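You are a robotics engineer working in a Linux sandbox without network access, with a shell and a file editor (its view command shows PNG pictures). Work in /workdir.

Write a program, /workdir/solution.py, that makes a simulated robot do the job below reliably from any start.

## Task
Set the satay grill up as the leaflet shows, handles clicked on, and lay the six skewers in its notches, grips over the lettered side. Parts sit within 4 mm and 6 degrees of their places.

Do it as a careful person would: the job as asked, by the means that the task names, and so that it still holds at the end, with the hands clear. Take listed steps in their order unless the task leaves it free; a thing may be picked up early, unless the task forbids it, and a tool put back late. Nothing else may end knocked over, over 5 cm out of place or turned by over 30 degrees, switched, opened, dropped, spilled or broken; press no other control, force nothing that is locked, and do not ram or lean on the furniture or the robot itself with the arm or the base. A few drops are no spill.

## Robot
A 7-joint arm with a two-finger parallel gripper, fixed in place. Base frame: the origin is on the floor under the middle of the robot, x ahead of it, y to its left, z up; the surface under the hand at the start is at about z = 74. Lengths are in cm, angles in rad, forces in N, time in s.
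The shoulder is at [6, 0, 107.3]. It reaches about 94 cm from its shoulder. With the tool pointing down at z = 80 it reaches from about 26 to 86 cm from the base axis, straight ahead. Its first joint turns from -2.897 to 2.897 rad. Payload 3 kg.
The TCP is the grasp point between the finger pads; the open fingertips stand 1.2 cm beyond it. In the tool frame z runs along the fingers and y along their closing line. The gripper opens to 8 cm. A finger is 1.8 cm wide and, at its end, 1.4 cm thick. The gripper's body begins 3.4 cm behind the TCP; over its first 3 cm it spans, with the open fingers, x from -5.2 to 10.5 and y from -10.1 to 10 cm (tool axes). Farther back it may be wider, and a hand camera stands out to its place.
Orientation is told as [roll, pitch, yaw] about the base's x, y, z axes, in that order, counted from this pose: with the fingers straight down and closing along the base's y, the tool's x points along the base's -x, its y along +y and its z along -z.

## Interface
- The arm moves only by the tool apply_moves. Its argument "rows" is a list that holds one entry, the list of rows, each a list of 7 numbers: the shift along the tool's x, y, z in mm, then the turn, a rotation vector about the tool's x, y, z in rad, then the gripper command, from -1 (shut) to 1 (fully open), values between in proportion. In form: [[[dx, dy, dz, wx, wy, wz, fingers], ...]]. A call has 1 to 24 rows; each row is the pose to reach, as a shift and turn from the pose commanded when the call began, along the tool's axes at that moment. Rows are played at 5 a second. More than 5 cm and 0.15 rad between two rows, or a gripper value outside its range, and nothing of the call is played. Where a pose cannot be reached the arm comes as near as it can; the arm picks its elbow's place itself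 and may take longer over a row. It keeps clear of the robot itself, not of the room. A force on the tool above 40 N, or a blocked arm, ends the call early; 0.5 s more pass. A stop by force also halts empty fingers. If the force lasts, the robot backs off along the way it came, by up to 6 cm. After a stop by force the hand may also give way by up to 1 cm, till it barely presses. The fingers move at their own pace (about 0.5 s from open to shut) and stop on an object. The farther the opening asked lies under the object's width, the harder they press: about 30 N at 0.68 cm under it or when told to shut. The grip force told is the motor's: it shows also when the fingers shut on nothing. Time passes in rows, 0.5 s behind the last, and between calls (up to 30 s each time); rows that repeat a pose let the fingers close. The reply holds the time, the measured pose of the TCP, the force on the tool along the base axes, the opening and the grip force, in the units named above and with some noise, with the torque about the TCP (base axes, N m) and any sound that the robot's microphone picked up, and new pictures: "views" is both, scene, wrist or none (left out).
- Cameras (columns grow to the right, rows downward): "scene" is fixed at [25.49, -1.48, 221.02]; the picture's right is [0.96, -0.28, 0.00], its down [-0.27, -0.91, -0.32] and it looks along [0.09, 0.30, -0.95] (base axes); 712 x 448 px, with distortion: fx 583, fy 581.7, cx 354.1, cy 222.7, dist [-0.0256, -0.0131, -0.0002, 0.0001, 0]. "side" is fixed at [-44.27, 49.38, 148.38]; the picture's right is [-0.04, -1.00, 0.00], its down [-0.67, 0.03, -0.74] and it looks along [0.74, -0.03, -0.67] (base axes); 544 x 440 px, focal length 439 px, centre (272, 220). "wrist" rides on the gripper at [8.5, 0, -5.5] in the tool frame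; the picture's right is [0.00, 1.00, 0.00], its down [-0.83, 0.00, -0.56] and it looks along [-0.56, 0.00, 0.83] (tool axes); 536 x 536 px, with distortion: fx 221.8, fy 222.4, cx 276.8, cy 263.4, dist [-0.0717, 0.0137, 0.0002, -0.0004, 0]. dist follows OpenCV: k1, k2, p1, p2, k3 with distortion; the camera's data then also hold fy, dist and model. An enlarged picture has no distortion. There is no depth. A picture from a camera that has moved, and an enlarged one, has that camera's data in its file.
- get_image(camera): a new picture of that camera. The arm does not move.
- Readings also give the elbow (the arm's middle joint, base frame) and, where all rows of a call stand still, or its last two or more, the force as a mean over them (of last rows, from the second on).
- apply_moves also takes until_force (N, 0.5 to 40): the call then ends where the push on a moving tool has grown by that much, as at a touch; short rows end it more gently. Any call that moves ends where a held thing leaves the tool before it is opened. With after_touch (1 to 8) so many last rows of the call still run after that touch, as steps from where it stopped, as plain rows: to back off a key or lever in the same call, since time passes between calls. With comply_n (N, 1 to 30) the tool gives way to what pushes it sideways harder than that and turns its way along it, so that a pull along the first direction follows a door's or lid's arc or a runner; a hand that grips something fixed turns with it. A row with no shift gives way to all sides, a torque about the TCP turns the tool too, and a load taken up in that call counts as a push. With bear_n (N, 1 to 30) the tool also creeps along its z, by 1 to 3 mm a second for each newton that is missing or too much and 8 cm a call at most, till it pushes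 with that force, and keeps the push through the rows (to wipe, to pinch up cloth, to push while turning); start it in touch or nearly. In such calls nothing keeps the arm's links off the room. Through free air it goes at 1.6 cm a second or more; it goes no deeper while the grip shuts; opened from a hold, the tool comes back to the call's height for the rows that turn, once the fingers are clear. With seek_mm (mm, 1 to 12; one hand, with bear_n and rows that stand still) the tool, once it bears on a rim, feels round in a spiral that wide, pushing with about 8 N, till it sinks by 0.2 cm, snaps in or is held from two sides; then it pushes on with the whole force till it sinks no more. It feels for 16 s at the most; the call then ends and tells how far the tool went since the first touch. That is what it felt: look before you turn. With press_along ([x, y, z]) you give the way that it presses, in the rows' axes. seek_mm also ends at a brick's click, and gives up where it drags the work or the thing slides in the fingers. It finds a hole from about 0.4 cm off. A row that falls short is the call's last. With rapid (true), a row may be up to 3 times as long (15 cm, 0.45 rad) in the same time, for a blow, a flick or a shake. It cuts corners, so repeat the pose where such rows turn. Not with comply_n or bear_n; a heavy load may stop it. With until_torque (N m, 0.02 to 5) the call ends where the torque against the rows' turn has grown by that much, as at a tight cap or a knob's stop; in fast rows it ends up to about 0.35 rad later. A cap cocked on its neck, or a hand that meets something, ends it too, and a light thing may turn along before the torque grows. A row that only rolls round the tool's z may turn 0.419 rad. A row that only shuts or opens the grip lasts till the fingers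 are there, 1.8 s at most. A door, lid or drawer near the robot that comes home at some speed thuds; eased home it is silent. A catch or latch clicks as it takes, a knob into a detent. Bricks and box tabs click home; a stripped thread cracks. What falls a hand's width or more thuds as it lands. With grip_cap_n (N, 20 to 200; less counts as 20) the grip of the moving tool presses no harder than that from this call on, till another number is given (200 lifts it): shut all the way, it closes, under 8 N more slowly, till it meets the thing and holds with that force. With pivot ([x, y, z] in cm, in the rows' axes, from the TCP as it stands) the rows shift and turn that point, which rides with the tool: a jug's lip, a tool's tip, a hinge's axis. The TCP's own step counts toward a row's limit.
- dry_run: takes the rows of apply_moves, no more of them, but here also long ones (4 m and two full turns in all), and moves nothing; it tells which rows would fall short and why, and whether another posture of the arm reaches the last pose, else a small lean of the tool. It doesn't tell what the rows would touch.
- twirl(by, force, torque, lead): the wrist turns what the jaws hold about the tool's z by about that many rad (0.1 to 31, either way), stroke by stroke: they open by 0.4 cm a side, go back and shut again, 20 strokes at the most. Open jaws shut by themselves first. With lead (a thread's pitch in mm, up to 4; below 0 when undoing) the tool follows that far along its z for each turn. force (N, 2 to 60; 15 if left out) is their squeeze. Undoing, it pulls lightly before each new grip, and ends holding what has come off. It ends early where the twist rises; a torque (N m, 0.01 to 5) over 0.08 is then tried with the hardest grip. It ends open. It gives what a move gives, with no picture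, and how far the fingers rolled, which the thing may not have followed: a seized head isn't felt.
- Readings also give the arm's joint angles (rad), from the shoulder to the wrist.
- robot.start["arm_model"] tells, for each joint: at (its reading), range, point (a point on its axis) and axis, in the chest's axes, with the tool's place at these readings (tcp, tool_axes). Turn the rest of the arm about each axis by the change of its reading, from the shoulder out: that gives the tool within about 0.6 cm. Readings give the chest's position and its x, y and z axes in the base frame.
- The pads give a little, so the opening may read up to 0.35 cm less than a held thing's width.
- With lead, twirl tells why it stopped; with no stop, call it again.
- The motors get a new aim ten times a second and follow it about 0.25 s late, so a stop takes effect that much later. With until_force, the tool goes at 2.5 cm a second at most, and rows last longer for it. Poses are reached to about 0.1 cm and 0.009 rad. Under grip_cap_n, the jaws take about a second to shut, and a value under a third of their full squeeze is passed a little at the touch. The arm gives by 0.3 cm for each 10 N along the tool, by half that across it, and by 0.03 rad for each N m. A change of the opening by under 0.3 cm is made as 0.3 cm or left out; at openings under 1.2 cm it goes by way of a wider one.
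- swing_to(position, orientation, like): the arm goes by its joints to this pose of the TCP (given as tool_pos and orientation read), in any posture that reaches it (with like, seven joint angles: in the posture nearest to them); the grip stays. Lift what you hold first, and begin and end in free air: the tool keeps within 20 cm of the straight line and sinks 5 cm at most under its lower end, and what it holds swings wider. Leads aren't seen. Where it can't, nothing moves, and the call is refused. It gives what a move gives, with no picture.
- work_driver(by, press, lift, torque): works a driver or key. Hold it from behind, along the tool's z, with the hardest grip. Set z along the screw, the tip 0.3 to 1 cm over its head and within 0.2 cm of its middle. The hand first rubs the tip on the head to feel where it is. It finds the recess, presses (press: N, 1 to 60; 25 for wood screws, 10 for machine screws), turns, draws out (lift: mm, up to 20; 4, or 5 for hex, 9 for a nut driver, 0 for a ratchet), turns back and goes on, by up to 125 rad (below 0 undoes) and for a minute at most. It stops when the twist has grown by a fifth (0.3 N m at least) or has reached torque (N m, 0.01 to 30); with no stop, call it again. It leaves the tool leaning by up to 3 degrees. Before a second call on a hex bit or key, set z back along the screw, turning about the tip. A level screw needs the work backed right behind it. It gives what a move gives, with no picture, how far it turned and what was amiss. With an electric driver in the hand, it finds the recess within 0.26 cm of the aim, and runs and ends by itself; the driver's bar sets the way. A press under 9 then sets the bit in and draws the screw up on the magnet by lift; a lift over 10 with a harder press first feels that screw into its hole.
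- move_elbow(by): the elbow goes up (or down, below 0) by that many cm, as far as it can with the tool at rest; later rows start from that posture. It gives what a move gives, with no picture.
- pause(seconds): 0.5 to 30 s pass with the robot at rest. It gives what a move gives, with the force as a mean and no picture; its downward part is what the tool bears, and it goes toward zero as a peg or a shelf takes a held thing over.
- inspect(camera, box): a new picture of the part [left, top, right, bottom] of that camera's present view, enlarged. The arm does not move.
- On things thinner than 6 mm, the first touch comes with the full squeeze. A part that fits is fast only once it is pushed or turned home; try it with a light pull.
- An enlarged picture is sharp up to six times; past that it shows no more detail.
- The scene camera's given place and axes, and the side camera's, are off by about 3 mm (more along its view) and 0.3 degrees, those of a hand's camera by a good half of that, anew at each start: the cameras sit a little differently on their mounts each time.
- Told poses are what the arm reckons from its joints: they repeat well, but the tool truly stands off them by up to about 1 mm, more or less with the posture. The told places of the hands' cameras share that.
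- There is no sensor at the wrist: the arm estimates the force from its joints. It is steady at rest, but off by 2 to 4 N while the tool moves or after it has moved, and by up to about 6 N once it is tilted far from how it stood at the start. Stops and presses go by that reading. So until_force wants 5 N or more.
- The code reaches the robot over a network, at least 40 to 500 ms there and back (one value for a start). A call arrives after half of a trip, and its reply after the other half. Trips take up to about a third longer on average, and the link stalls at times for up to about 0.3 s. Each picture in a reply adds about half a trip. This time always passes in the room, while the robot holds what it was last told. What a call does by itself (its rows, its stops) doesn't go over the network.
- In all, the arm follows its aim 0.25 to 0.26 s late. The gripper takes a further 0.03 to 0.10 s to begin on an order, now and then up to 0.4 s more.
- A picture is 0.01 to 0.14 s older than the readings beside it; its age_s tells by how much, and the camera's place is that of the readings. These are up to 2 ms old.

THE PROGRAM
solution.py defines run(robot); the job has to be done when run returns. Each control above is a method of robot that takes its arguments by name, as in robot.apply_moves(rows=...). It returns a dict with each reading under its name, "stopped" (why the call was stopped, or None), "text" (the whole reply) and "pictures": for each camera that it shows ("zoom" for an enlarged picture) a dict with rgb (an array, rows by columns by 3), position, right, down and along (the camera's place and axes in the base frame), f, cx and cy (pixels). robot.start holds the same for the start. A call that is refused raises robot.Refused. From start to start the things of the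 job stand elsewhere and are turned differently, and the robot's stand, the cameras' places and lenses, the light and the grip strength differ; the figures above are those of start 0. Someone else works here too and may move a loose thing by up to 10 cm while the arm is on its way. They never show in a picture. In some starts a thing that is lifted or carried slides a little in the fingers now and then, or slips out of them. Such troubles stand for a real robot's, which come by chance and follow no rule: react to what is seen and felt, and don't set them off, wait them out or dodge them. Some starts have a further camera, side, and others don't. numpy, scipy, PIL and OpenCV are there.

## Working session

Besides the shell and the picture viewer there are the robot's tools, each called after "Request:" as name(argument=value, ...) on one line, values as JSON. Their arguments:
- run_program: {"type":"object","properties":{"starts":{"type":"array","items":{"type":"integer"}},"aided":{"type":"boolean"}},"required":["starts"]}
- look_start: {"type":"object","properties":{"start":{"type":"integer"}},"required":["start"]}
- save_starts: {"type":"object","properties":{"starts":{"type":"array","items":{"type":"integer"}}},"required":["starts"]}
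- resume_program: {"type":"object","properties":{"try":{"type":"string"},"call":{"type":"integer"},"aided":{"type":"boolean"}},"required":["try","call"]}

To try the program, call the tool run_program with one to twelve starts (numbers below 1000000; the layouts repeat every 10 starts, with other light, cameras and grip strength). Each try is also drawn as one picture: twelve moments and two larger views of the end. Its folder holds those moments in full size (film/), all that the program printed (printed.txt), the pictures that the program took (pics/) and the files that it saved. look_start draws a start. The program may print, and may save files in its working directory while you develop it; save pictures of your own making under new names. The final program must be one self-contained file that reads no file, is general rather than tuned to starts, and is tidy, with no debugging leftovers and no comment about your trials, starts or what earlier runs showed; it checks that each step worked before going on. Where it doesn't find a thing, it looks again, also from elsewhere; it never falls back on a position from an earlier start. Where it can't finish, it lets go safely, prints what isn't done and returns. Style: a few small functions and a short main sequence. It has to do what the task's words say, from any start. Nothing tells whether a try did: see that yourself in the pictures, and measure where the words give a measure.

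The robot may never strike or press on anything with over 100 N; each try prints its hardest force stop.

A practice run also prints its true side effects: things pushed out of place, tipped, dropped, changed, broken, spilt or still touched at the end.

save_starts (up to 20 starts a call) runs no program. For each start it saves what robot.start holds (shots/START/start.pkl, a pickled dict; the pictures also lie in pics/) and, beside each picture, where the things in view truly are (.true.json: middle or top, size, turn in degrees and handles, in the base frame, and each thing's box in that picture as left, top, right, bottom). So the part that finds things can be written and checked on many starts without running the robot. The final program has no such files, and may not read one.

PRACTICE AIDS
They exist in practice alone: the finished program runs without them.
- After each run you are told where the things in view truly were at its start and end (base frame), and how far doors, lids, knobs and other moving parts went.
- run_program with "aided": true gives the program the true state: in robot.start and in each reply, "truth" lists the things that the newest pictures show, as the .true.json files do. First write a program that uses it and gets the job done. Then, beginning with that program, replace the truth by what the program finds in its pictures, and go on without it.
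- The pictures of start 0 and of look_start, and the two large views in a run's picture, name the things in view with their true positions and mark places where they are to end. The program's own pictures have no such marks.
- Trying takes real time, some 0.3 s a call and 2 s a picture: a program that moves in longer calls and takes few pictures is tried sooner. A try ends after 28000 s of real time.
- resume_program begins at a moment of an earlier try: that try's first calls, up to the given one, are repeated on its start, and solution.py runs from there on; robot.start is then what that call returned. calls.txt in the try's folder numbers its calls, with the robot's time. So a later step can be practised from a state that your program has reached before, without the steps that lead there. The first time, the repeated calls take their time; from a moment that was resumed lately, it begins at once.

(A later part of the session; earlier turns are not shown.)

```bash
cd /workdir; cat tmp/score.py; python tmp/score.py <<EOF
410 39.8 41.1 -46|39.8 41.1 -45|33.4 47.8 133|42.5 38.3 134|46.4 34.4 134|37.0 43.9 -46|35.4 36.7 -46|44.2 45.6 -46|30.3 47.5 -45|33.4 44.3 -46|36.5 41.0 -46|39.7 37.9 -45|42.9 34.7 -45|45.9 31.5 -45|51.2 29.4 -45|28.4 52.8 135
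411 55.6 33.3 -47|55.5 33.3 -48|49.3 40.2 -47|58.0 30.6 -49|62.0 26.5 -48|52.9 36.2 133|50.9 29.1 -47|60.2 37.7 -47|46.3 40.1 -47|58.5 26.9 -47|52.3 33.5 -47|55.3 30.1 -48|49.4 36.8 -47|61.4 23.5 -48|66.6 21.3 -48|44.6 45.3 -48
412 46.8 34.4 -51|46.9 34.3 -52|40.9 41.7 -52|49.3 31.3 129|44.4 37.4 129|52.7 27.0 -51|42.0 30.4 -51|51.7 38.4 -52|52.1 24.2 -52|40.8 38.2 -51|37.9 41.6 -51|43.6 34.7 -52|49.2 27.6 -51|46.4 31.2 -51|36.7 47.1 -51|57.0 21.6 129
413 52.0 14.6 -92|52.1 14.7 -92|52.2 23.9 88|51.7 5.3 -92|52.1 18.5 88|51.9 10.8 -92|45.7 14.9 -92|58.4 14.6 -92|50.0 26.0 -92|49.6 8.0 -92|49.6 17.0 -92|49.6 12.5 -91|49.9 21.5 -92|49.3 3.6 -91|52.5 30.9 -92|51.6 -1.7 -93
414 58.7 22.6 -41|58.7 22.5 139|65.7 16.4 -41|61.6 19.9 -41|55.7 25.0 140|51.5 28.7 -41|62.8 27.4 -41|54.6 17.8 -41|48.7 28.2 -40|52.1 25.1 -40|55.4 22.3 -41|58.8 19.3 -41|62.2 16.3 -41|65.7 13.4 -41|71.0 11.9 -40|46.4 33.2 140
415 47.7 41.4 -40|47.7 41.4 -40|40.6 47.4 -40|44.8 43.8 141|54.9 35.5 -40|50.6 39.0 140|43.6 36.7 -40|51.6 46.3 -40|37.4 46.8 -40|51.3 35.4 -40|44.4 41.0 -40|47.8 38.1 -40|41.0 44.0 -40|54.7 32.4 -40|60.2 31.0 -41|35.2 51.9 -39
416 41.5 40.5 -42|41.5 40.5 -42|34.5 46.8 -43|48.4 34.2 137|38.6 43.1 138|44.3 37.9 138|37.3 35.8 -42|45.8 45.1 -42|31.8 46.4 -42|34.9 43.3 -42|38.1 40.2 -42|41.4 37.2 -42|44.9 34.3 -42|48.1 31.1 -42|53.5 29.5 -43|29.4 51.5 -43
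417 41.3 49.9 -36|41.3 50.0 -37|48.7 44.2 144|33.8 55.4 -37|38.1 52.2 143|44.4 47.6 144|45.0 54.9 -36|37.6 44.8 -36|30.9 54.7 -37|34.4 52.0 -36|38.0 49.3 -37|41.6 46.6 -36|45.4 43.9 -36|49.0 41.3 -37|54.4 40.2 -36|28.2 59.5 145
418 60.0 15.6 -94|60.0 15.5 -94|60.7 25.0 -94|59.4 6.3 -94|60.3 19.3 -94|59.7 11.7 86|66.3 15.0 -94|53.8 15.9 -94|58.5 26.9 -94|58.1 22.4 -94|57.9 17.9 -94|57.5 13.4 -94|57.3 8.9 -94|56.9 4.4 -94|58.9 -0.7 87|61.2 31.8 -93
419 39.6 45.7 137|39.6 45.8 137|46.5 39.3 137|32.9 52.1 137|36.7 48.3 137|42.5 43.1 135|35.3 41.0 -43|43.9 50.3 -44|49.4 39.6 137|46.1 42.7 137|42.8 45.8 137|39.6 48.9 137|36.4 52.1 137|33.1 55.1 137|51.4 34.5 -44|27.7 56.9 -44
EOF
for s in 410 411 412 413 414 415 416 417 418 419; do echo "== $s"; cat runs/106_start$s/printed.txt; done; cmp solution.py old/final_v5.py && echo same
```

```text
import numpy as np,sys
# per start: box x y yaw | grate | 4 logs | 2 rails | 6 skewers (s v s s v s) | 2 handles, each x y yaw
N=4.5*(np.arange(6)-2.5)
G=[[(0,0)]]+[[(x,0) for x in(-9.3,-3.9,3.9,9.3)]]*4+[[(0,-6.32),(0,6.32)]]*2+[[(N[i],-2.4) for i in range(6) if (i%3==1)==v] for v in (0,1,0,0,1,0)]+[[(-16.3,0),(16.3,0)]]*2
names=['grate']+['log']*4+['rail']*2+['skewer']*6+['handle']*2
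for line in sys.stdin:
    if not line.strip(): continue
    n,*v=line.replace('|',' ').split(); v=np.array(v,float).reshape(-1,3); b,P=v[0],v[1:]; a=np.radians(b[2]); R=np.array([[np.cos(a),np.sin(a)],[-np.sin(a),np.cos(a)]])
    E=[];seen=set()
    for p,g,k in zip(P,G,names):
        q=R@(p[:2]-b[:2]); e,t=min((np.hypot(*(q-t)),t) for t in g); per=360 if k=='skewer' else 180; seen.add((k,t))
        E.append((e,abs((p[2]-b[2]+per/2)%per-per/2),k))
    print(n,'places filled',len(seen),'worst %.2f cm (%s), %.0f deg'%(max(E)[0],max(E)[2],max(e[1] for e in E)))
410 places filled 15 worst 0.18 cm (skewer), 1 deg
411 places filled 15 worst 0.30 cm (log), 2 deg
412 places filled 15 worst 0.18 cm (log), 1 deg
413 places filled 15 worst 0.24 cm (skewer), 1 deg
414 places filled 15 worst 0.18 cm (log), 1 deg
415 places filled 15 worst 0.18 cm (skewer), 1 deg
416 places filled 15 worst 0.31 cm (skewer), 1 deg
417 places filled 15 worst 0.26 cm (log), 1 deg
418 places filled 15 worst 0.21 cm (skewer), 1 deg
419 places filled 15 worst 0.19 cm (skewer), 2 deg
== 410
Trying again: the arm was stopped on its way (stopped in row 4: the held thing left the tool; the commanded pose is now the measured one)
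== 411
== 412
Trying again: the arm was stopped on its way (stopped in row 3: the held thing left the tool; the commanded pose is now the measured one)
== 413
Trying again: the arm was stopped on its way (stopped in row 3: the held thing left the tool; the commanded pose is now the measured one)
Trying again: the arm was stopped on its way (stopped in row 7: the held thing left the tool; the commanded pose is now the measured one)
== 414
== 415
== 416
== 417
== 418
== 419
same
```

View /workdir/runs/106_start413/film.png

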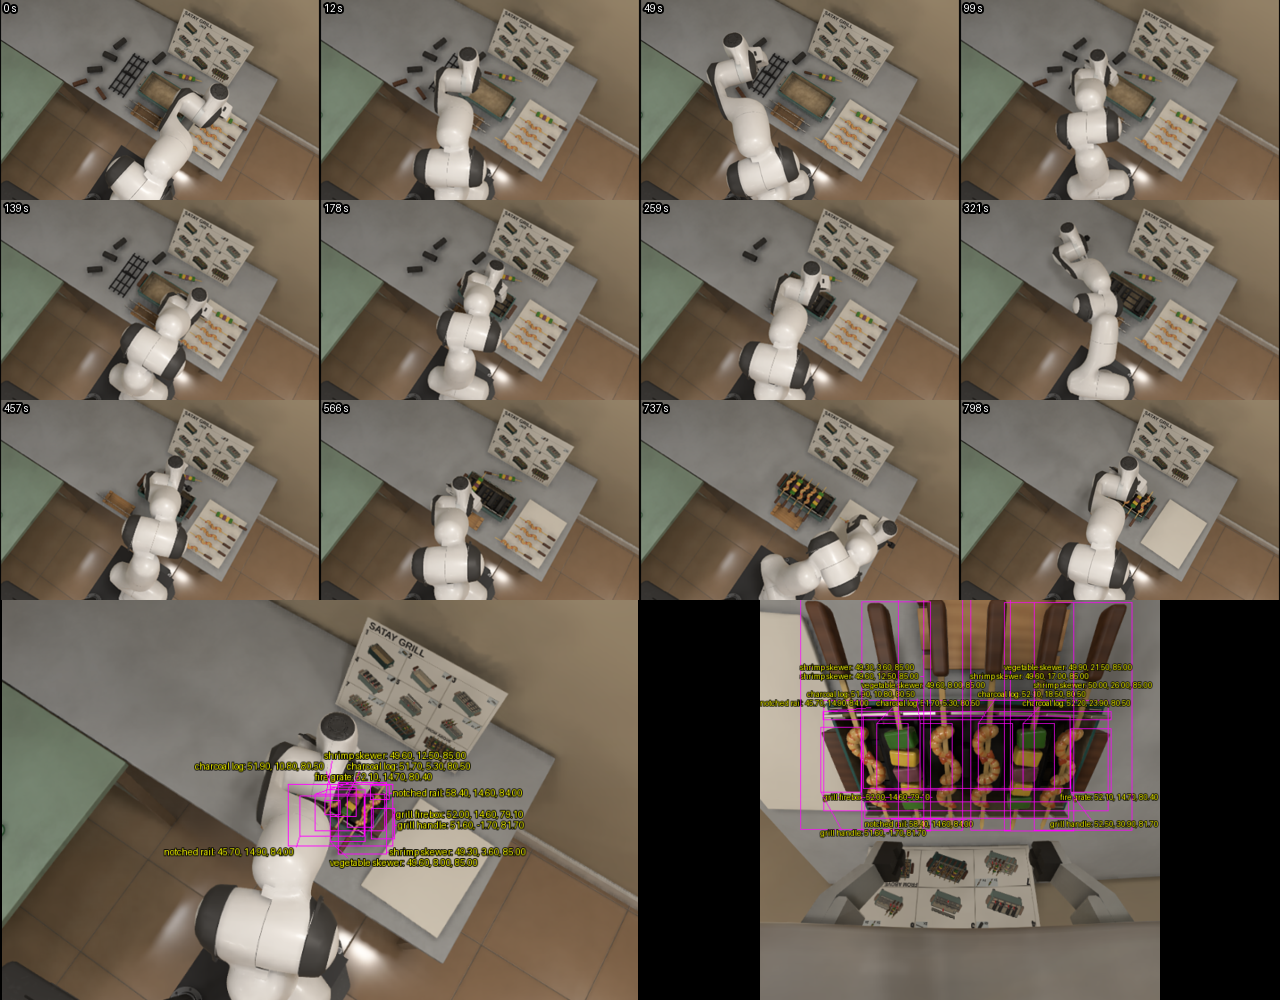

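Request:
run_program(starts=[420,421,422,423,424,425,426,427,428,429])

```text
start 420: the program ran to its end; ended at 814 s after 538 calls; force stops 0; side effects: none; picture: runs/107_start420/film.png
truly, at the start (base frame, cm): grill firebox middle [39.8, 41.1, 79.1], turned -46.0 degrees; fire grate middle [20.2, 57.0, 76.2], turned 46.0 degrees; charcoal log middle [9.3, 65.1, 75.7], turned 103.0 degrees; charcoal log middle [36.2, 80.6, 75.7], turned 87.0 degrees; charcoal log middle [12.3, 75.1, 75.7], turned -147.0 degrees; charcoal log middle [23.5, 80.1, 75.7], turned 25.0 degrees; notched rail middle [27.5, 29.0, 76.3], turned -41.0 degrees; notched rail middle [30.4, 32.3, 76.3], turned -41.0 degrees; shrimp skewer middle [47.5, 7.2, 75.4], turned -123.0 degrees; vegetable skewer middle [72.4, 19.7, 75.6], turned -150.0 degrees; shrimp skewer middle [56.6, 9.7, 75.5], turned 45.0 degrees; shrimp skewer middle [60.2, 13.3, 75.5], turned 45.0 degrees; vegetable skewer middle [67.7, 38.6, 74.8], turned -143.0 degrees; shrimp skewer middle [63.8, 16.9, 75.5], turned 45.0 degrees; grill handle middle [-5.2, 65.8, 75.2], turned -88.0 degrees; grill handle middle [3.4, 53.8, 75.2], turned 150.0 degrees
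truly, at the end (base frame, cm): grill firebox middle [39.8, 41.1, 79.1], turned -46.0 degrees; fire grate middle [39.8, 41.2, 80.4], turned -45.0 degrees; charcoal log middle [33.3, 47.8, 80.5], turned 134.0 degrees; charcoal log middle [42.4, 38.3, 80.5], turned 134.0 degrees; charcoal log middle [46.3, 34.4, 80.5], turned -46.0 degrees; charcoal log middle [37.0, 43.9, 80.5], turned -46.0 degrees; notched rail middle [35.4, 36.7, 84.0], turned -46.0 degrees; notched rail middle [44.3, 45.6, 84.0], turned -46.0 degrees; shrimp skewer middle [30.2, 47.4, 85.0], turned -46.0 degrees; vegetable skewer middle [33.5, 44.3, 85.0], turned -46.0 degrees; shrimp skewer middle [36.5, 41.0, 85.0], turned -46.0 degrees; shrimp skewer middle [39.6, 37.8, 85.0], turned -45.0 degrees; vegetable skewer middle [42.8, 34.6, 85.0], turned -46.0 degrees; shrimp skewer middle [46.0, 31.4, 85.0], turned -45.0 degrees; grill handle middle [51.2, 29.4, 81.7], turned -45.0 degrees; grill handle middle [28.4, 52.8, 81.7], turned 134.0 degrees
Trying again: the arm was stopped on its way (stopped in row 3: the held thing left the tool; the commanded pose is now the measured one)

start 421: the program ran to its end; ended at 685 s after 506 calls; force stops 0; side effects: none; picture: runs/107_start421/film.png
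truly, at the start (base frame, cm): grill firebox middle [55.6, 33.3, 79.1], turned -47.0 degrees; fire grate middle [35.1, 54.7, 76.2], turned 60.0 degrees; charcoal log middle [18.4, 62.1, 75.7], turned -41.0 degrees; charcoal log middle [37.6, 77.8, 75.7], turned -71.0 degrees; charcoal log middle [22.8, 72.0, 75.7], turned 49.0 degrees; charcoal log middle [55.1, 50.7, 75.7], turned -134.0 degrees; notched rail middle [42.3, 22.3, 76.3], turned -46.0 degrees; notched rail middle [45.4, 25.4, 76.3], turned -46.0 degrees; shrimp skewer middle [64.1, -4.0, 75.1], turned -128.0 degrees; vegetable skewer middle [81.6, 13.4, 75.6], turned 45.0 degrees; shrimp skewer middle [70.7, 2.6, 75.5], turned 45.0 degrees; shrimp skewer middle [74.4, 6.2, 75.5], turned 45.0 degrees; vegetable skewer middle [86.1, 15.3, 75.6], turned -132.0 degrees; shrimp skewer middle [78.0, 9.8, 75.5], turned 45.0 degrees; grill handle middle [9.9, 56.2, 75.2], turned 31.0 degrees; grill handle middle [18.1, 44.9, 75.2], turned 59.0 degrees
truly, at the end (base frame, cm): grill firebox middle [55.6, 33.3, 79.1], turned -47.0 degrees; fire grate middle [55.6, 33.3, 80.4], turned -48.0 degrees; charcoal log middle [49.3, 40.1, 80.5], turned 132.0 degrees; charcoal log middle [58.2, 30.5, 80.5], turned -49.0 degrees; charcoal log middle [61.9, 26.4, 80.5], turned -47.0 degrees; charcoal log middle [53.0, 36.2, 80.5], turned 132.0 degrees; notched rail middle [50.9, 29.1, 84.0], turned -47.0 degrees; notched rail middle [60.2, 37.7, 84.0], turned -47.0 degrees; shrimp skewer middle [46.2, 40.0, 85.0], turned -47.0 degrees; vegetable skewer middle [58.4, 26.7, 85.0], turned -47.0 degrees; shrimp skewer middle [52.2, 33.3, 85.0], turned -47.0 degrees; shrimp skewer middle [55.3, 30.0, 85.0], turned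 -47.0 degrees; vegetable skewer middle [49.3, 36.8, 85.0], turned -47.0 degrees; shrimp skewer middle [61.4, 23.4, 85.0], turned -47.0 degrees; grill handle middle [66.6, 21.3, 81.7], turned -47.0 degrees; grill handle middle [44.6, 45.3, 81.7], turned -48.0 degrees
Trying again: the arm was stopped on its way (stopped in row 7: the held thing left the tool; the commanded pose is now the measured one)

start 422: the program ran to its end; ended at 963 s after 547 calls; force stops 1, the hardest at 40 N; side effects: none; picture: runs/107_start422/film.png
truly, at the start (base frame, cm): grill firebox middle [46.8, 34.4, 79.1], turned -51.0 degrees; fire grate middle [28.2, 53.8, 76.2], turned 49.0 degrees; charcoal log middle [5.3, 55.6, 75.7], turned -61.0 degrees; charcoal log middle [43.1, 79.4, 75.7], turned -140.0 degrees; charcoal log middle [37.4, 74.4, 75.7], turned -138.0 degrees; charcoal log middle [58.0, 48.3, 75.7], turned 3.0 degrees; notched rail middle [37.1, 17.5, 76.3], turned -50.0 degrees; notched rail middle [40.5, 20.3, 76.3], turned -50.0 degrees; shrimp skewer middle [58.3, -5.4, 75.1], turned -142.0 degrees; vegetable skewer middle [75.6, 11.9, 75.6], turned 40.0 degrees; shrimp skewer middle [63.8, 2.1, 75.5], turned 40.0 degrees; shrimp skewer middle [67.7, 5.4, 75.5], turned 40.0 degrees; vegetable skewer middle [72.3, 37.4, 74.8], turned -136.0 degrees; shrimp skewer middle [71.7, 8.6, 75.5], turned 40.0 degrees; grill handle middle [16.0, 39.3, 75.2], turned 79.0 degrees; grill handle middle [17.9, 60.5, 75.2], turned 118.0 degrees
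truly, at the end (base frame, cm): grill firebox middle [46.8, 34.4, 79.1], turned -51.0 degrees; fire grate middle [46.8, 34.4, 80.4], turned -51.0 degrees; charcoal log middle [41.0, 41.7, 80.5], turned -52.0 degrees; charcoal log middle [49.2, 31.4, 80.5], turned 129.0 degrees; charcoal log middle [44.4, 37.4, 80.5], turned 128.0 degrees; charcoal log middle [52.7, 27.1, 80.5], turned -51.0 degrees; notched rail middle [42.0, 30.4, 84.0], turned -51.0 degrees; notched rail middle [51.8, 38.2, 84.0], turned -51.0 degrees; shrimp skewer middle [52.0, 24.1, 85.0], turned -52.0 degrees; vegetable skewer middle [40.8, 38.2, 85.0], turned -51.0 degrees; shrimp skewer middle [38.0, 41.7, 85.0], turned -52.0 degrees; shrimp skewer middle [43.5, 34.6, 85.0], turned -51.0 degrees; vegetable skewer middle [49.1, 27.5, 85.0], turned -51.0 degrees; shrimp skewer middle [46.5, 31.1, 85.0], turned -52.0 degrees; grill handle middle [36.7, 47.1, 81.7], turned -51.0 degrees; grill handle middle [57.0, 21.6, 81.7], turned 129.0 degrees
Trying again: the log is not where it was

start 423: the program ran to its end; ended at 713 s after 493 calls; force stops 0; side effects: none; picture: runs/107_start423/film.png
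truly, at the start (base frame, cm): grill firebox middle [52.0, 14.6, 79.1], turned -92.0 degrees; fire grate middle [53.0, 41.7, 76.2], turned 0.0 degrees; charcoal log middle [44.6, 60.5, 75.7], turned -143.0 degrees; charcoal log middle [71.4, 31.9, 75.7], turned 77.0 degrees; charcoal log middle [56.3, 57.8, 75.7], turned -175.0 degrees; charcoal log middle [66.7, 57.7, 75.7], turned 74.0 degrees; notched rail middle [35.3, 18.3, 76.3], turned -91.0 degrees; notched rail middle [39.7, 18.2, 76.3], turned -91.0 degrees; shrimp skewer middle [36.0, -12.8, 75.5], turned 2.0 degrees; vegetable skewer middle [69.2, 13.7, 74.8], turned -163.0 degrees; shrimp skewer middle [42.3, -18.3, 75.5], turned -3.0 degrees; shrimp skewer middle [47.4, -18.5, 75.5], turned -3.0 degrees; vegetable skewer middle [60.3, -21.4, 75.6], turned 2.0 degrees; shrimp skewer middle [52.5, -18.7, 75.5], turned -3.0 degrees; grill handle middle [34.5, 48.6, 75.2], turned -21.0 degrees; grill handle middle [33.1, 63.1, 75.2], turned 53.0 degrees
truly, at the end (base frame, cm): grill firebox middle [52.0, 14.6, 79.1], turned -92.0 degrees; fire grate middle [52.0, 14.6, 80.4], turned -92.0 degrees; charcoal log middle [52.2, 23.9, 80.5], turned 89.0 degrees; charcoal log middle [51.7, 5.3, 80.5], turned -92.0 degrees; charcoal log middle [52.0, 18.5, 80.5], turned 89.0 degrees; charcoal log middle [52.0, 10.7, 80.5], turned -91.0 degrees; notched rail middle [45.7, 14.8, 84.0], turned -92.0 degrees; notched rail middle [58.4, 14.6, 84.0], turned -92.0 degrees; shrimp skewer middle [49.9, 25.9, 85.0], turned -91.0 degrees; vegetable skewer middle [49.5, 7.9, 85.0], turned -91.0 degrees; shrimp skewer middle [49.8, 17.0, 85.0], turned -91.0 degrees; shrimp skewer middle [49.7, 12.5, 85.0], turned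 -91.0 degrees; vegetable skewer middle [49.8, 21.4, 85.0], turned -91.0 degrees; shrimp skewer middle [49.3, 3.5, 85.0], turned -92.0 degrees; grill handle middle [52.5, 30.9, 81.7], turned -91.0 degrees; grill handle middle [51.6, -1.7, 81.7], turned -91.0 degrees

start 424: the program ran to its end; ended at 682 s after 472 calls; force stops 0; side effects: none; picture: runs/107_start424/film.png
truly, at the start (base frame, cm): grill firebox middle [58.7, 22.5, 79.1], turned -41.0 degrees; fire grate middle [37.7, 39.0, 76.2], turned 48.0 degrees; charcoal log middle [16.9, 55.0, 75.7], turned -80.0 degrees; charcoal log middle [42.0, 71.8, 75.7], turned -67.0 degrees; charcoal log middle [33.5, 63.1, 75.7], turned 123.0 degrees; charcoal log middle [29.2, 50.2, 75.7], turned -68.0 degrees; notched rail middle [42.2, 8.3, 76.3], turned -49.0 degrees; notched rail middle [45.5, 11.2, 76.3], turned -49.0 degrees; shrimp skewer middle [61.3, -14.3, 75.2], turned -135.0 degrees; vegetable skewer middle [82.6, -1.9, 75.6], turned 45.0 degrees; shrimp skewer middle [71.8, -12.7, 75.5], turned 45.0 degrees; shrimp skewer middle [75.4, -9.1, 75.5], turned 45.0 degrees; vegetable skewer middle [86.2, 1.7, 75.6], turned 45.0 degrees; shrimp skewer middle [79.0, -5.5, 75.5], turned 45.0 degrees; grill handle middle [13.9, 40.1, 75.2], turned -78.0 degrees; grill handle middle [25.9, 24.2, 75.2], turned -106.0 degrees
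truly, at the end (base frame, cm): grill firebox middle [58.7, 22.6, 79.1], turned -41.0 degrees; fire grate middle [58.7, 22.5, 80.4], turned 139.0 degrees; charcoal log middle [65.8, 16.5, 80.5], turned -40.0 degrees; charcoal log middle [61.5, 20.1, 80.5], turned -43.0 degrees; charcoal log middle [55.8, 25.0, 80.5], turned 139.0 degrees; charcoal log middle [51.6, 28.6, 80.5], turned -41.0 degrees; notched rail middle [62.9, 27.2, 84.0], turned -41.0 degrees; notched rail middle [54.6, 17.8, 84.0], turned -41.0 degrees; shrimp skewer middle [48.7, 28.1, 85.0], turned -41.0 degrees; vegetable skewer middle [52.0, 25.1, 85.0], turned -41.0 degrees; shrimp skewer middle [55.4, 22.1, 85.0], turned -41.0 degrees; shrimp skewer middle [58.9, 19.3, 85.0], turned -41.0 degrees; vegetable skewer middle [62.3, 16.4, 85.0], turned -41.0 degrees; shrimp skewer middle [65.6, 13.4, 85.0], turned -41.0 degrees; grill handle middle [71.0, 11.9, 81.7], turned -41.0 degrees; grill handle middle [46.4, 33.2, 81.7], turned 140.0 degrees
Trying again: the shrimp skewer is not where it was

start 425: the program ran to its end; ended at 787 s after 507 calls; force stops 0; side effects: none; picture: runs/107_start425/film.png
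truly, at the start (base frame, cm): grill firebox middle [47.7, 41.4, 79.1], turned -40.0 degrees; fire grate middle [31.5, 60.9, 76.2], turned 46.0 degrees; charcoal log middle [5.0, 70.5, 75.7], turned -13.0 degrees; charcoal log middle [19.4, 74.0, 75.7], turned -112.0 degrees; charcoal log middle [51.2, 59.7, 75.7], turned -41.0 degrees; charcoal log middle [44.1, 78.2, 75.7], turned -141.0 degrees; notched rail middle [33.6, 29.8, 76.3], turned -44.0 degrees; notched rail middle [36.6, 33.0, 76.3], turned -44.0 degrees; shrimp skewer middle [60.2, 1.9, 75.5], turned 45.0 degrees; vegetable skewer middle [74.5, 16.4, 75.6], turned 45.0 degrees; shrimp skewer middle [63.8, 5.6, 75.5], turned 45.0 degrees; shrimp skewer middle [67.3, 9.2, 75.5], turned 45.0 degrees; vegetable skewer middle [82.7, 22.6, 75.4], turned -103.0 degrees; shrimp skewer middle [70.9, 12.8, 75.5], turned 45.0 degrees; grill handle middle [9.2, 56.0, 75.2], turned 76.0 degrees; grill handle middle [18.1, 43.9, 75.2], turned 54.0 degrees
truly, at the end (base frame, cm): grill firebox middle [47.7, 41.4, 79.1], turned -40.0 degrees; fire grate middle [47.6, 41.4, 80.4], turned -40.0 degrees; charcoal log middle [40.6, 47.4, 80.5], turned -40.0 degrees; charcoal log middle [44.7, 43.8, 80.5], turned 140.0 degrees; charcoal log middle [54.9, 35.4, 80.5], turned -39.0 degrees; charcoal log middle [50.7, 38.9, 80.5], turned 140.0 degrees; notched rail middle [43.7, 36.6, 84.0], turned -40.0 degrees; notched rail middle [51.9, 46.2, 84.0], turned -40.0 degrees; shrimp skewer middle [37.6, 46.9, 85.0], turned -40.0 degrees; vegetable skewer middle [51.4, 35.3, 85.0], turned -41.0 degrees; shrimp skewer middle [44.5, 41.1, 85.0], turned -41.0 degrees; shrimp skewer middle [47.9, 38.2, 85.0], turned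 -41.0 degrees; vegetable skewer middle [41.0, 43.9, 85.0], turned -40.0 degrees; shrimp skewer middle [54.7, 32.3, 85.0], turned -41.0 degrees; grill handle middle [60.2, 31.0, 81.7], turned -40.0 degrees; grill handle middle [35.2, 51.9, 81.7], turned -40.0 degrees
Trying again: the arm was stopped on its way (stopped in row 4: the held thing left the tool; the commanded pose is now the measured one)
Trying again: the arm was stopped on its way (stopped in row 3: the held thing left the tool; the commanded pose is now the measured one)

start 426: the program ran to its end; ended at 828 s after 530 calls; force stops 0; side effects: none; picture: runs/107_start426/film.png
truly, at the start (base frame, cm): grill firebox middle [41.5, 40.5, 79.1], turned -42.0 degrees; fire grate middle [22.1, 59.9, 76.2], turned 45.0 degrees; charcoal log middle [3.5, 70.9, 75.7], turned -31.0 degrees; charcoal log middle [16.2, 75.3, 75.7], turned -101.0 degrees; charcoal log middle [37.6, 74.4, 75.7], turned -124.0 degrees; charcoal log middle [25.2, 83.9, 75.7], turned 138.0 degrees; notched rail middle [26.3, 30.0, 76.3], turned -47.0 degrees; notched rail middle [29.5, 33.0, 76.3], turned -47.0 degrees; shrimp skewer middle [50.6, 1.2, 75.2], turned 38.0 degrees; vegetable skewer middle [67.2, 19.7, 75.6], turned 47.0 degrees; shrimp skewer middle [56.7, 8.5, 75.5], turned 47.0 degrees; shrimp skewer middle [60.2, 12.2, 75.5], turned 47.0 degrees; vegetable skewer middle [62.1, 40.7, 74.8], turned -116.0 degrees; shrimp skewer middle [63.7, 15.9, 75.5], turned 47.0 degrees; grill handle middle [2.3, 54.5, 75.2], turned 54.0 degrees; grill handle middle [10.6, 44.1, 75.2], turned 67.0 degrees
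truly, at the end (base frame, cm): grill firebox middle [41.5, 40.5, 79.1], turned -42.0 degrees; fire grate middle [41.5, 40.5, 80.4], turned -42.0 degrees; charcoal log middle [34.6, 46.8, 80.5], turned -42.0 degrees; charcoal log middle [48.5, 34.3, 80.5], turned -42.0 degrees; charcoal log middle [38.7, 43.2, 80.5], turned 138.0 degrees; charcoal log middle [44.3, 37.8, 80.5], turned 138.0 degrees; notched rail middle [37.2, 35.9, 84.0], turned -42.0 degrees; notched rail middle [45.6, 45.3, 84.0], turned -42.0 degrees; shrimp skewer middle [31.6, 46.4, 85.0], turned -42.0 degrees; vegetable skewer middle [34.9, 43.3, 85.0], turned -42.0 degrees; shrimp skewer middle [38.2, 40.3, 85.0], turned -42.0 degrees; shrimp skewer middle [41.5, 37.2, 85.0], turned -42.0 degrees; vegetable skewer middle [44.9, 34.3, 85.0], turned -42.0 degrees; shrimp skewer middle [48.1, 31.2, 85.0], turned -42.0 degrees; grill handle middle [53.5, 29.5, 81.7], turned -43.0 degrees; grill handle middle [29.4, 51.5, 81.7], turned -42.0 degrees

start 427: the program ran to its end; ended at 765 s after 539 calls; force stops 0; side effects: none; picture: runs/107_start427/film.png
truly, at the start (base frame, cm): grill firebox middle [41.3, 49.9, 79.1], turned -36.0 degrees; fire grate middle [19.9, 65.1, 76.2], turned 44.0 degrees; charcoal log middle [-0.3, 80.8, 75.7], turned 137.0 degrees; charcoal log middle [16.7, 78.6, 75.7], turned 50.0 degrees; charcoal log middle [45.9, 65.3, 75.7], turned -144.0 degrees; charcoal log middle [30.0, 83.1, 75.7], turned 132.0 degrees; notched rail middle [28.7, 35.7, 76.3], turned -45.0 degrees; notched rail middle [31.8, 38.8, 76.3], turned -45.0 degrees; shrimp skewer middle [46.1, 13.1, 74.7], turned 46.0 degrees; vegetable skewer middle [68.1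, 29.3, 75.6], turned 51.0 degrees; shrimp skewer middle [58.3, 13.1, 75.5], turned -129.0 degrees; shrimp skewer middle [61.7, 21.4, 75.5], turned 51.0 degrees; vegetable skewer middle [74.7, 31.7, 75.6], turned -138.0 degrees; shrimp skewer middle [64.9, 25.4, 75.5], turned 51.0 degrees; grill handle middle [2.3, 64.5, 75.2], turned 83.0 degrees; grill handle middle [10.4, 48.2, 75.2], turned -137.0 degrees
truly, at the end (base frame, cm): grill firebox middle [41.3, 49.9, 79.1], turned -36.0 degrees; fire grate middle [41.2, 49.9, 80.4], turned -37.0 degrees; charcoal log middle [33.8, 55.4, 80.5], turned -37.0 degrees; charcoal log middle [38.0, 52.2, 80.5], turned -38.0 degrees; charcoal log middle [48.7, 44.3, 80.5], turned 144.0 degrees; charcoal log middle [44.3, 47.6, 80.5], turned 144.0 degrees; notched rail middle [44.9, 55.0, 84.0], turned -36.0 degrees; notched rail middle [37.4, 44.9, 84.0], turned -37.0 degrees; shrimp skewer middle [30.8, 54.7, 85.0], turned -37.0 degrees; vegetable skewer middle [34.4, 52.0, 85.0], turned -37.0 degrees; shrimp skewer middle [38.0, 49.3, 85.0], turned -37.0 degrees; shrimp skewer middle [41.6, 46.7, 85.0], turned -37.0 degrees; vegetable skewer middle [45.3, 44.0, 85.0], turned -37.0 degrees; shrimp skewer middle [48.9, 41.3, 85.0], turned -36.0 degrees; grill handle middle [54.4, 40.2, 81.7], turned -37.0 degrees; grill handle middle [28.2, 59.5, 81.7], turned 145.0 degrees
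Trying again: the arm was stopped on its way (stopped in row 6: the held thing left the tool; the commanded pose is now the measured one)
Trying again: the arm was stopped on its way (stopped in row 3: the held thing left the tool; the commanded pose is now the measured one)

start 428: the program ran to its end; ended at 812 s after 601 calls; force stops 0; side effects: none; picture: runs/107_start428/film.png
truly, at the start (base frame, cm): grill firebox middle [60.0, 15.6, 79.1], turned -94.0 degrees; fire grate middle [58.0, 41.7, 76.2], turned 0.0 degrees; charcoal log middle [49.2, 54.1, 75.7], turned 0.0 degrees; charcoal log middle [55.0, 53.1, 75.7], turned -2.0 degrees; charcoal log middle [62.1, 55.5, 75.7], turned -3.0 degrees; charcoal log middle [73.2, 54.8, 75.7], turned -147.0 degrees; notched rail middle [41.4, 18.1, 76.3], turned -98.0 degrees; notched rail middle [45.8, 17.5, 76.3], turned -98.0 degrees; shrimp skewer middle [40.8, -17.7, 75.5], turned -1.0 degrees; vegetable skewer middle [61.2, -17.9, 75.6], turned -1.0 degrees; shrimp skewer middle [45.9, -17.7, 75.5], turned -1.0 degrees; shrimp skewer middle [51.0, -17.8, 75.5], turned -1.0 degrees; vegetable skewer middle [83.1, -12.5, 74.8], turned 163.0 degrees; shrimp skewer middle [56.1, -17.8, 75.5], turned -1.0 degrees; grill handle middle [57.9, 66.7, 75.2], turned 100.0 degrees; grill handle middle [40.5, 49.2, 75.2], turned 1.0 degrees
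truly, at the end (base frame, cm): grill firebox middle [60.0, 15.6, 79.1], turned -94.0 degrees; fire grate middle [60.1, 15.5, 80.4], turned -94.0 degrees; charcoal log middle [60.7, 24.9, 80.5], turned -94.0 degrees; charcoal log middle [59.3, 6.3, 80.5], turned -94.0 degrees; charcoal log middle [60.2, 19.5, 80.5], turned -94.0 degrees; charcoal log middle [59.8, 11.9, 80.5], turned 86.0 degrees; notched rail middle [66.3, 15.3, 84.0], turned -94.0 degrees; notched rail middle [53.8, 16.1, 84.0], turned -94.0 degrees; shrimp skewer middle [58.5, 27.0, 85.0], turned -94.0 degrees; vegetable skewer middle [58.2, 22.5, 85.0], turned -94.0 degrees; shrimp skewer middle [57.9, 18.1, 85.0], turned -94.0 degrees; shrimp skewer middle [57.5, 13.6, 85.0], turned -94.0 degrees; vegetable skewer middle [57.2, 9.1, 85.0], turned -94.0 degrees; shrimp skewer middle [56.9, 4.6, 85.0], turned -94.0 degrees; grill handle middle [58.9, -0.6, 81.7], turned 87.0 degrees; grill handle middle [61.2, 31.9, 81.7], turned -95.0 degrees
Trying again: the rail does not go into its place
Trying again: the arm was stopped on its way (stopped in row 4: the held thing left the tool; the commanded pose is now the measured one)
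Trying again: the vegetable skewer is not where it was

start 429: the program ran to its end; ended at 843 s after 486 calls; force stops 0; side effects: none; picture: runs/107_start429/film.png
truly, at the start (base frame, cm): grill firebox middle [39.6, 45.7, 79.1], turned 137.0 degrees; fire grate middle [15.9, 58.4, 76.2], turned 41.0 degrees; charcoal log middle [-11.5, 60.9, 75.7], turned 38.0 degrees; charcoal log middle [-1.9, 75.0, 75.7], turned 41.0 degrees; charcoal log middle [35.2, 78.9, 75.7], turned 78.0 degrees; charcoal log middle [17.1, 80.9, 75.7], turned -49.0 degrees; notched rail middle [23.9, 24.9, 76.3], turned -44.0 degrees; notched rail middle [26.9, 28.0, 76.3], turned -44.0 degrees; shrimp skewer middle [46.9, 5.8, 75.5], turned 45.0 degrees; vegetable skewer middle [61.2, 20.3, 75.6], turned 45.0 degrees; shrimp skewer middle [50.5, 9.4, 75.5], turned 45.0 degrees; shrimp skewer middle [54.0, 13.0, 75.5], turned 45.0 degrees; vegetable skewer middle [75.8, 29.5, 74.9], turned 101.0 degrees; shrimp skewer middle [57.6, 16.7, 75.5], turned 45.0 degrees; grill handle middle [6.2, 63.3, 75.2], turned 143.0 degrees; grill handle middle [21.5, 41.7, 75.2], turned -137.0 degrees
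truly, at the end (base frame, cm): grill firebox middle [39.6, 45.7, 79.1], turned 137.0 degrees; fire grate middle [39.6, 45.7, 80.4], turned 136.0 degrees; charcoal log middle [46.3, 39.3, 80.5], turned 136.0 degrees; charcoal log middle [32.8, 52.2, 80.5], turned 136.0 degrees; charcoal log middle [36.8, 48.3, 80.5], turned 137.0 degrees; charcoal log middle [42.4, 43.1, 80.5], turned 137.0 degrees; notched rail middle [35.3, 41.1, 84.0], turned -43.0 degrees; notched rail middle [43.9, 50.3, 84.0], turned -43.0 degrees; shrimp skewer middle [33.1, 55.2, 85.0], turned 137.0 degrees; vegetable skewer middle [46.2, 42.9, 85.0], turned 137.0 degrees; shrimp skewer middle [49.6, 39.9, 85.0], turned 137.0 degrees; shrimp skewer middle [42.8, 45.9, 85.0], turned 137.0 degrees; vegetable skewer middle [36.4, 52.0, 85.0], turned 137.0 degrees; shrimp skewer middle [39.6, 49.0, 85.0], turned 137.0 degrees; grill handle middle [51.4, 34.5, 81.7], turned -44.0 degrees; grill handle middle [27.8, 56.9, 81.7], turned -43.0 degrees
Trying again: the shrimp skewer is not where it was
```

```bash
cd /workdir; python tmp/score.py <<EOF
420 39.8 41.1 -46|39.8 41.2 -45|33.3 47.8 134|42.4 38.3 134|46.3 34.4 -46|37.0 43.9 -46|35.4 36.7 -46|44.3 45.6 -46|30.2 47.4 -46|33.5 44.3 -46|36.5 41.0 -46|39.6 37.8 -45|42.8 34.6 -46|46.0 31.4 -45|51.2 29.4 -45|28.4 52.8 134
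421 55.6 33.3 -47|55.6 33.3 -48|49.3 40.1 132|58.2 30.5 -49|61.9 26.4 -47|53.0 36.2 132|50.9 29.1 -47|60.2 37.7 -47|46.2 40.0 -47|58.4 26.7 -47|52.2 33.3 -47|55.3 30.0 -47|49.3 36.8 -47|61.4 23.4 -47|66.6 21.3 -47|44.6 45.3 -48
422 46.8 34.4 -51|46.8 34.4 -51|41.0 41.7 -52|49.2 31.4 129|44.4 37.4 128|52.7 27.1 -51|42.0 30.4 -51|51.8 38.2 -51|52.0 24.1 -52|40.8 38.2 -51|38.0 41.7 -52|43.5 34.6 -51|49.1 27.5 -51|46.5 31.1 -52|36.7 47.1 -51|57.0 21.6 129
423 52.0 14.6 -92|52.0 14.6 -92|52.2 23.9 89|51.7 5.3 -92|52.0 18.5 89|52.0 10.7 -91|45.7 14.8 -92|58.4 14.6 -92|49.9 25.9 -91|49.5 7.9 -91|49.8 17.0 -91|49.7 12.5 -91|49.8 21.4 -91|49.3 3.5 -92|52.5 30.9 -91|51.6 -1.7 -91
424 58.7 22.6 -41|58.7 22.5 139|65.8 16.5 -40|61.5 20.1 -43|55.8 25.0 139|51.6 28.6 -41|62.9 27.2 -41|54.6 17.8 -41|48.7 28.1 -41|52.0 25.1 -41|55.4 22.1 -41|58.9 19.3 -41|62.3 16.4 -41|65.6 13.4 -41|71.0 11.9 -41|46.4 33.2 140
425 47.7 41.4 -40|47.6 41.4 -40|40.6 47.4 -40|44.7 43.8 140|54.9 35.4 -39|50.7 38.9 140|43.7 36.6 -40|51.9 46.2 -40|37.6 46.9 -40|51.4 35.3 -41|44.5 41.1 -41|47.9 38.2 -41|41.0 43.9 -40|54.7 32.3 -41|60.2 31.0 -40|35.2 51.9 -40
426 41.5 40.5 -42|41.5 40.5 -42|34.6 46.8 -42|48.5 34.3 -42|38.7 43.2 138|44.3 37.8 138|37.2 35.9 -42|45.6 45.3 -42|31.6 46.4 -42|34.9 43.3 -42|38.2 40.3 -42|41.5 37.2 -42|44.9 34.3 -42|48.1 31.2 -42|53.5 29.5 -43|29.4 51.5 -42
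427 41.3 49.9 -36|41.2 49.9 -37|33.8 55.4 -37|38.0 52.2 -38|48.7 44.3 144|44.3 47.6 144|44.9 55.0 -36|37.4 44.9 -37|30.8 54.7 -37|34.4 52.0 -37|38.0 49.3 -37|41.6 46.7 -37|45.3 44.0 -37|48.9 41.3 -36|54.4 40.2 -37|28.2 59.5 145
428 60.0 15.6 -94|60.1 15.5 -94|60.7 24.9 -94|59.3 6.3 -94|60.2 19.5 -94|59.8 11.9 86|66.3 15.3 -94|53.8 16.1 -94|58.5 27.0 -94|58.2 22.5 -94|57.9 18.1 -94|57.5 13.6 -94|57.2 9.1 -94|56.9 4.6 -94|58.9 -0.6 87|61.2 31.9 -95
429 39.6 45.7 137|39.6 45.7 136|46.3 39.3 136|32.8 52.2 136|36.8 48.3 137|42.4 43.1 137|35.3 41.1 -43|43.9 50.3 -43|33.1 55.2 137|46.2 42.9 137|49.6 39.9 137|42.8 45.9 137|36.4 52.0 137|39.6 49.0 137|51.4 34.5 -44|27.8 56.9 -43
EOF
grep -n -i -E "force|stopp" runs/107_start422/calls.txt | head; head -5 runs/107_start422/calls.txt; ls runs/107_start422
```

```text
420 places filled 15 worst 0.15 cm (rail), 1 deg
421 places filled 15 worst 0.21 cm (skewer), 2 deg
422 places filled 15 worst 0.20 cm (rail), 1 deg
423 places filled 15 worst 0.24 cm (rail), 1 deg
424 places filled 15 worst 0.18 cm (rail), 2 deg
425 places filled 15 worst 0.14 cm (rail), 1 deg
426 places filled 15 worst 0.17 cm (skewer), 1 deg
427 places filled 15 worst 0.22 cm (rail), 2 deg
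428 places filled 15 worst 0.20 cm (log), 1 deg
429 places filled 15 worst 0.18 cm (skewer), 1 deg
1 0.4 s get_image
2 1.6 s get_image
3 5.0 s apply_moves
4 5.4 s get_image
5 9.4 s apply_moves
calls.txt
film
film.png
pics
printed.txt
solution.py
```

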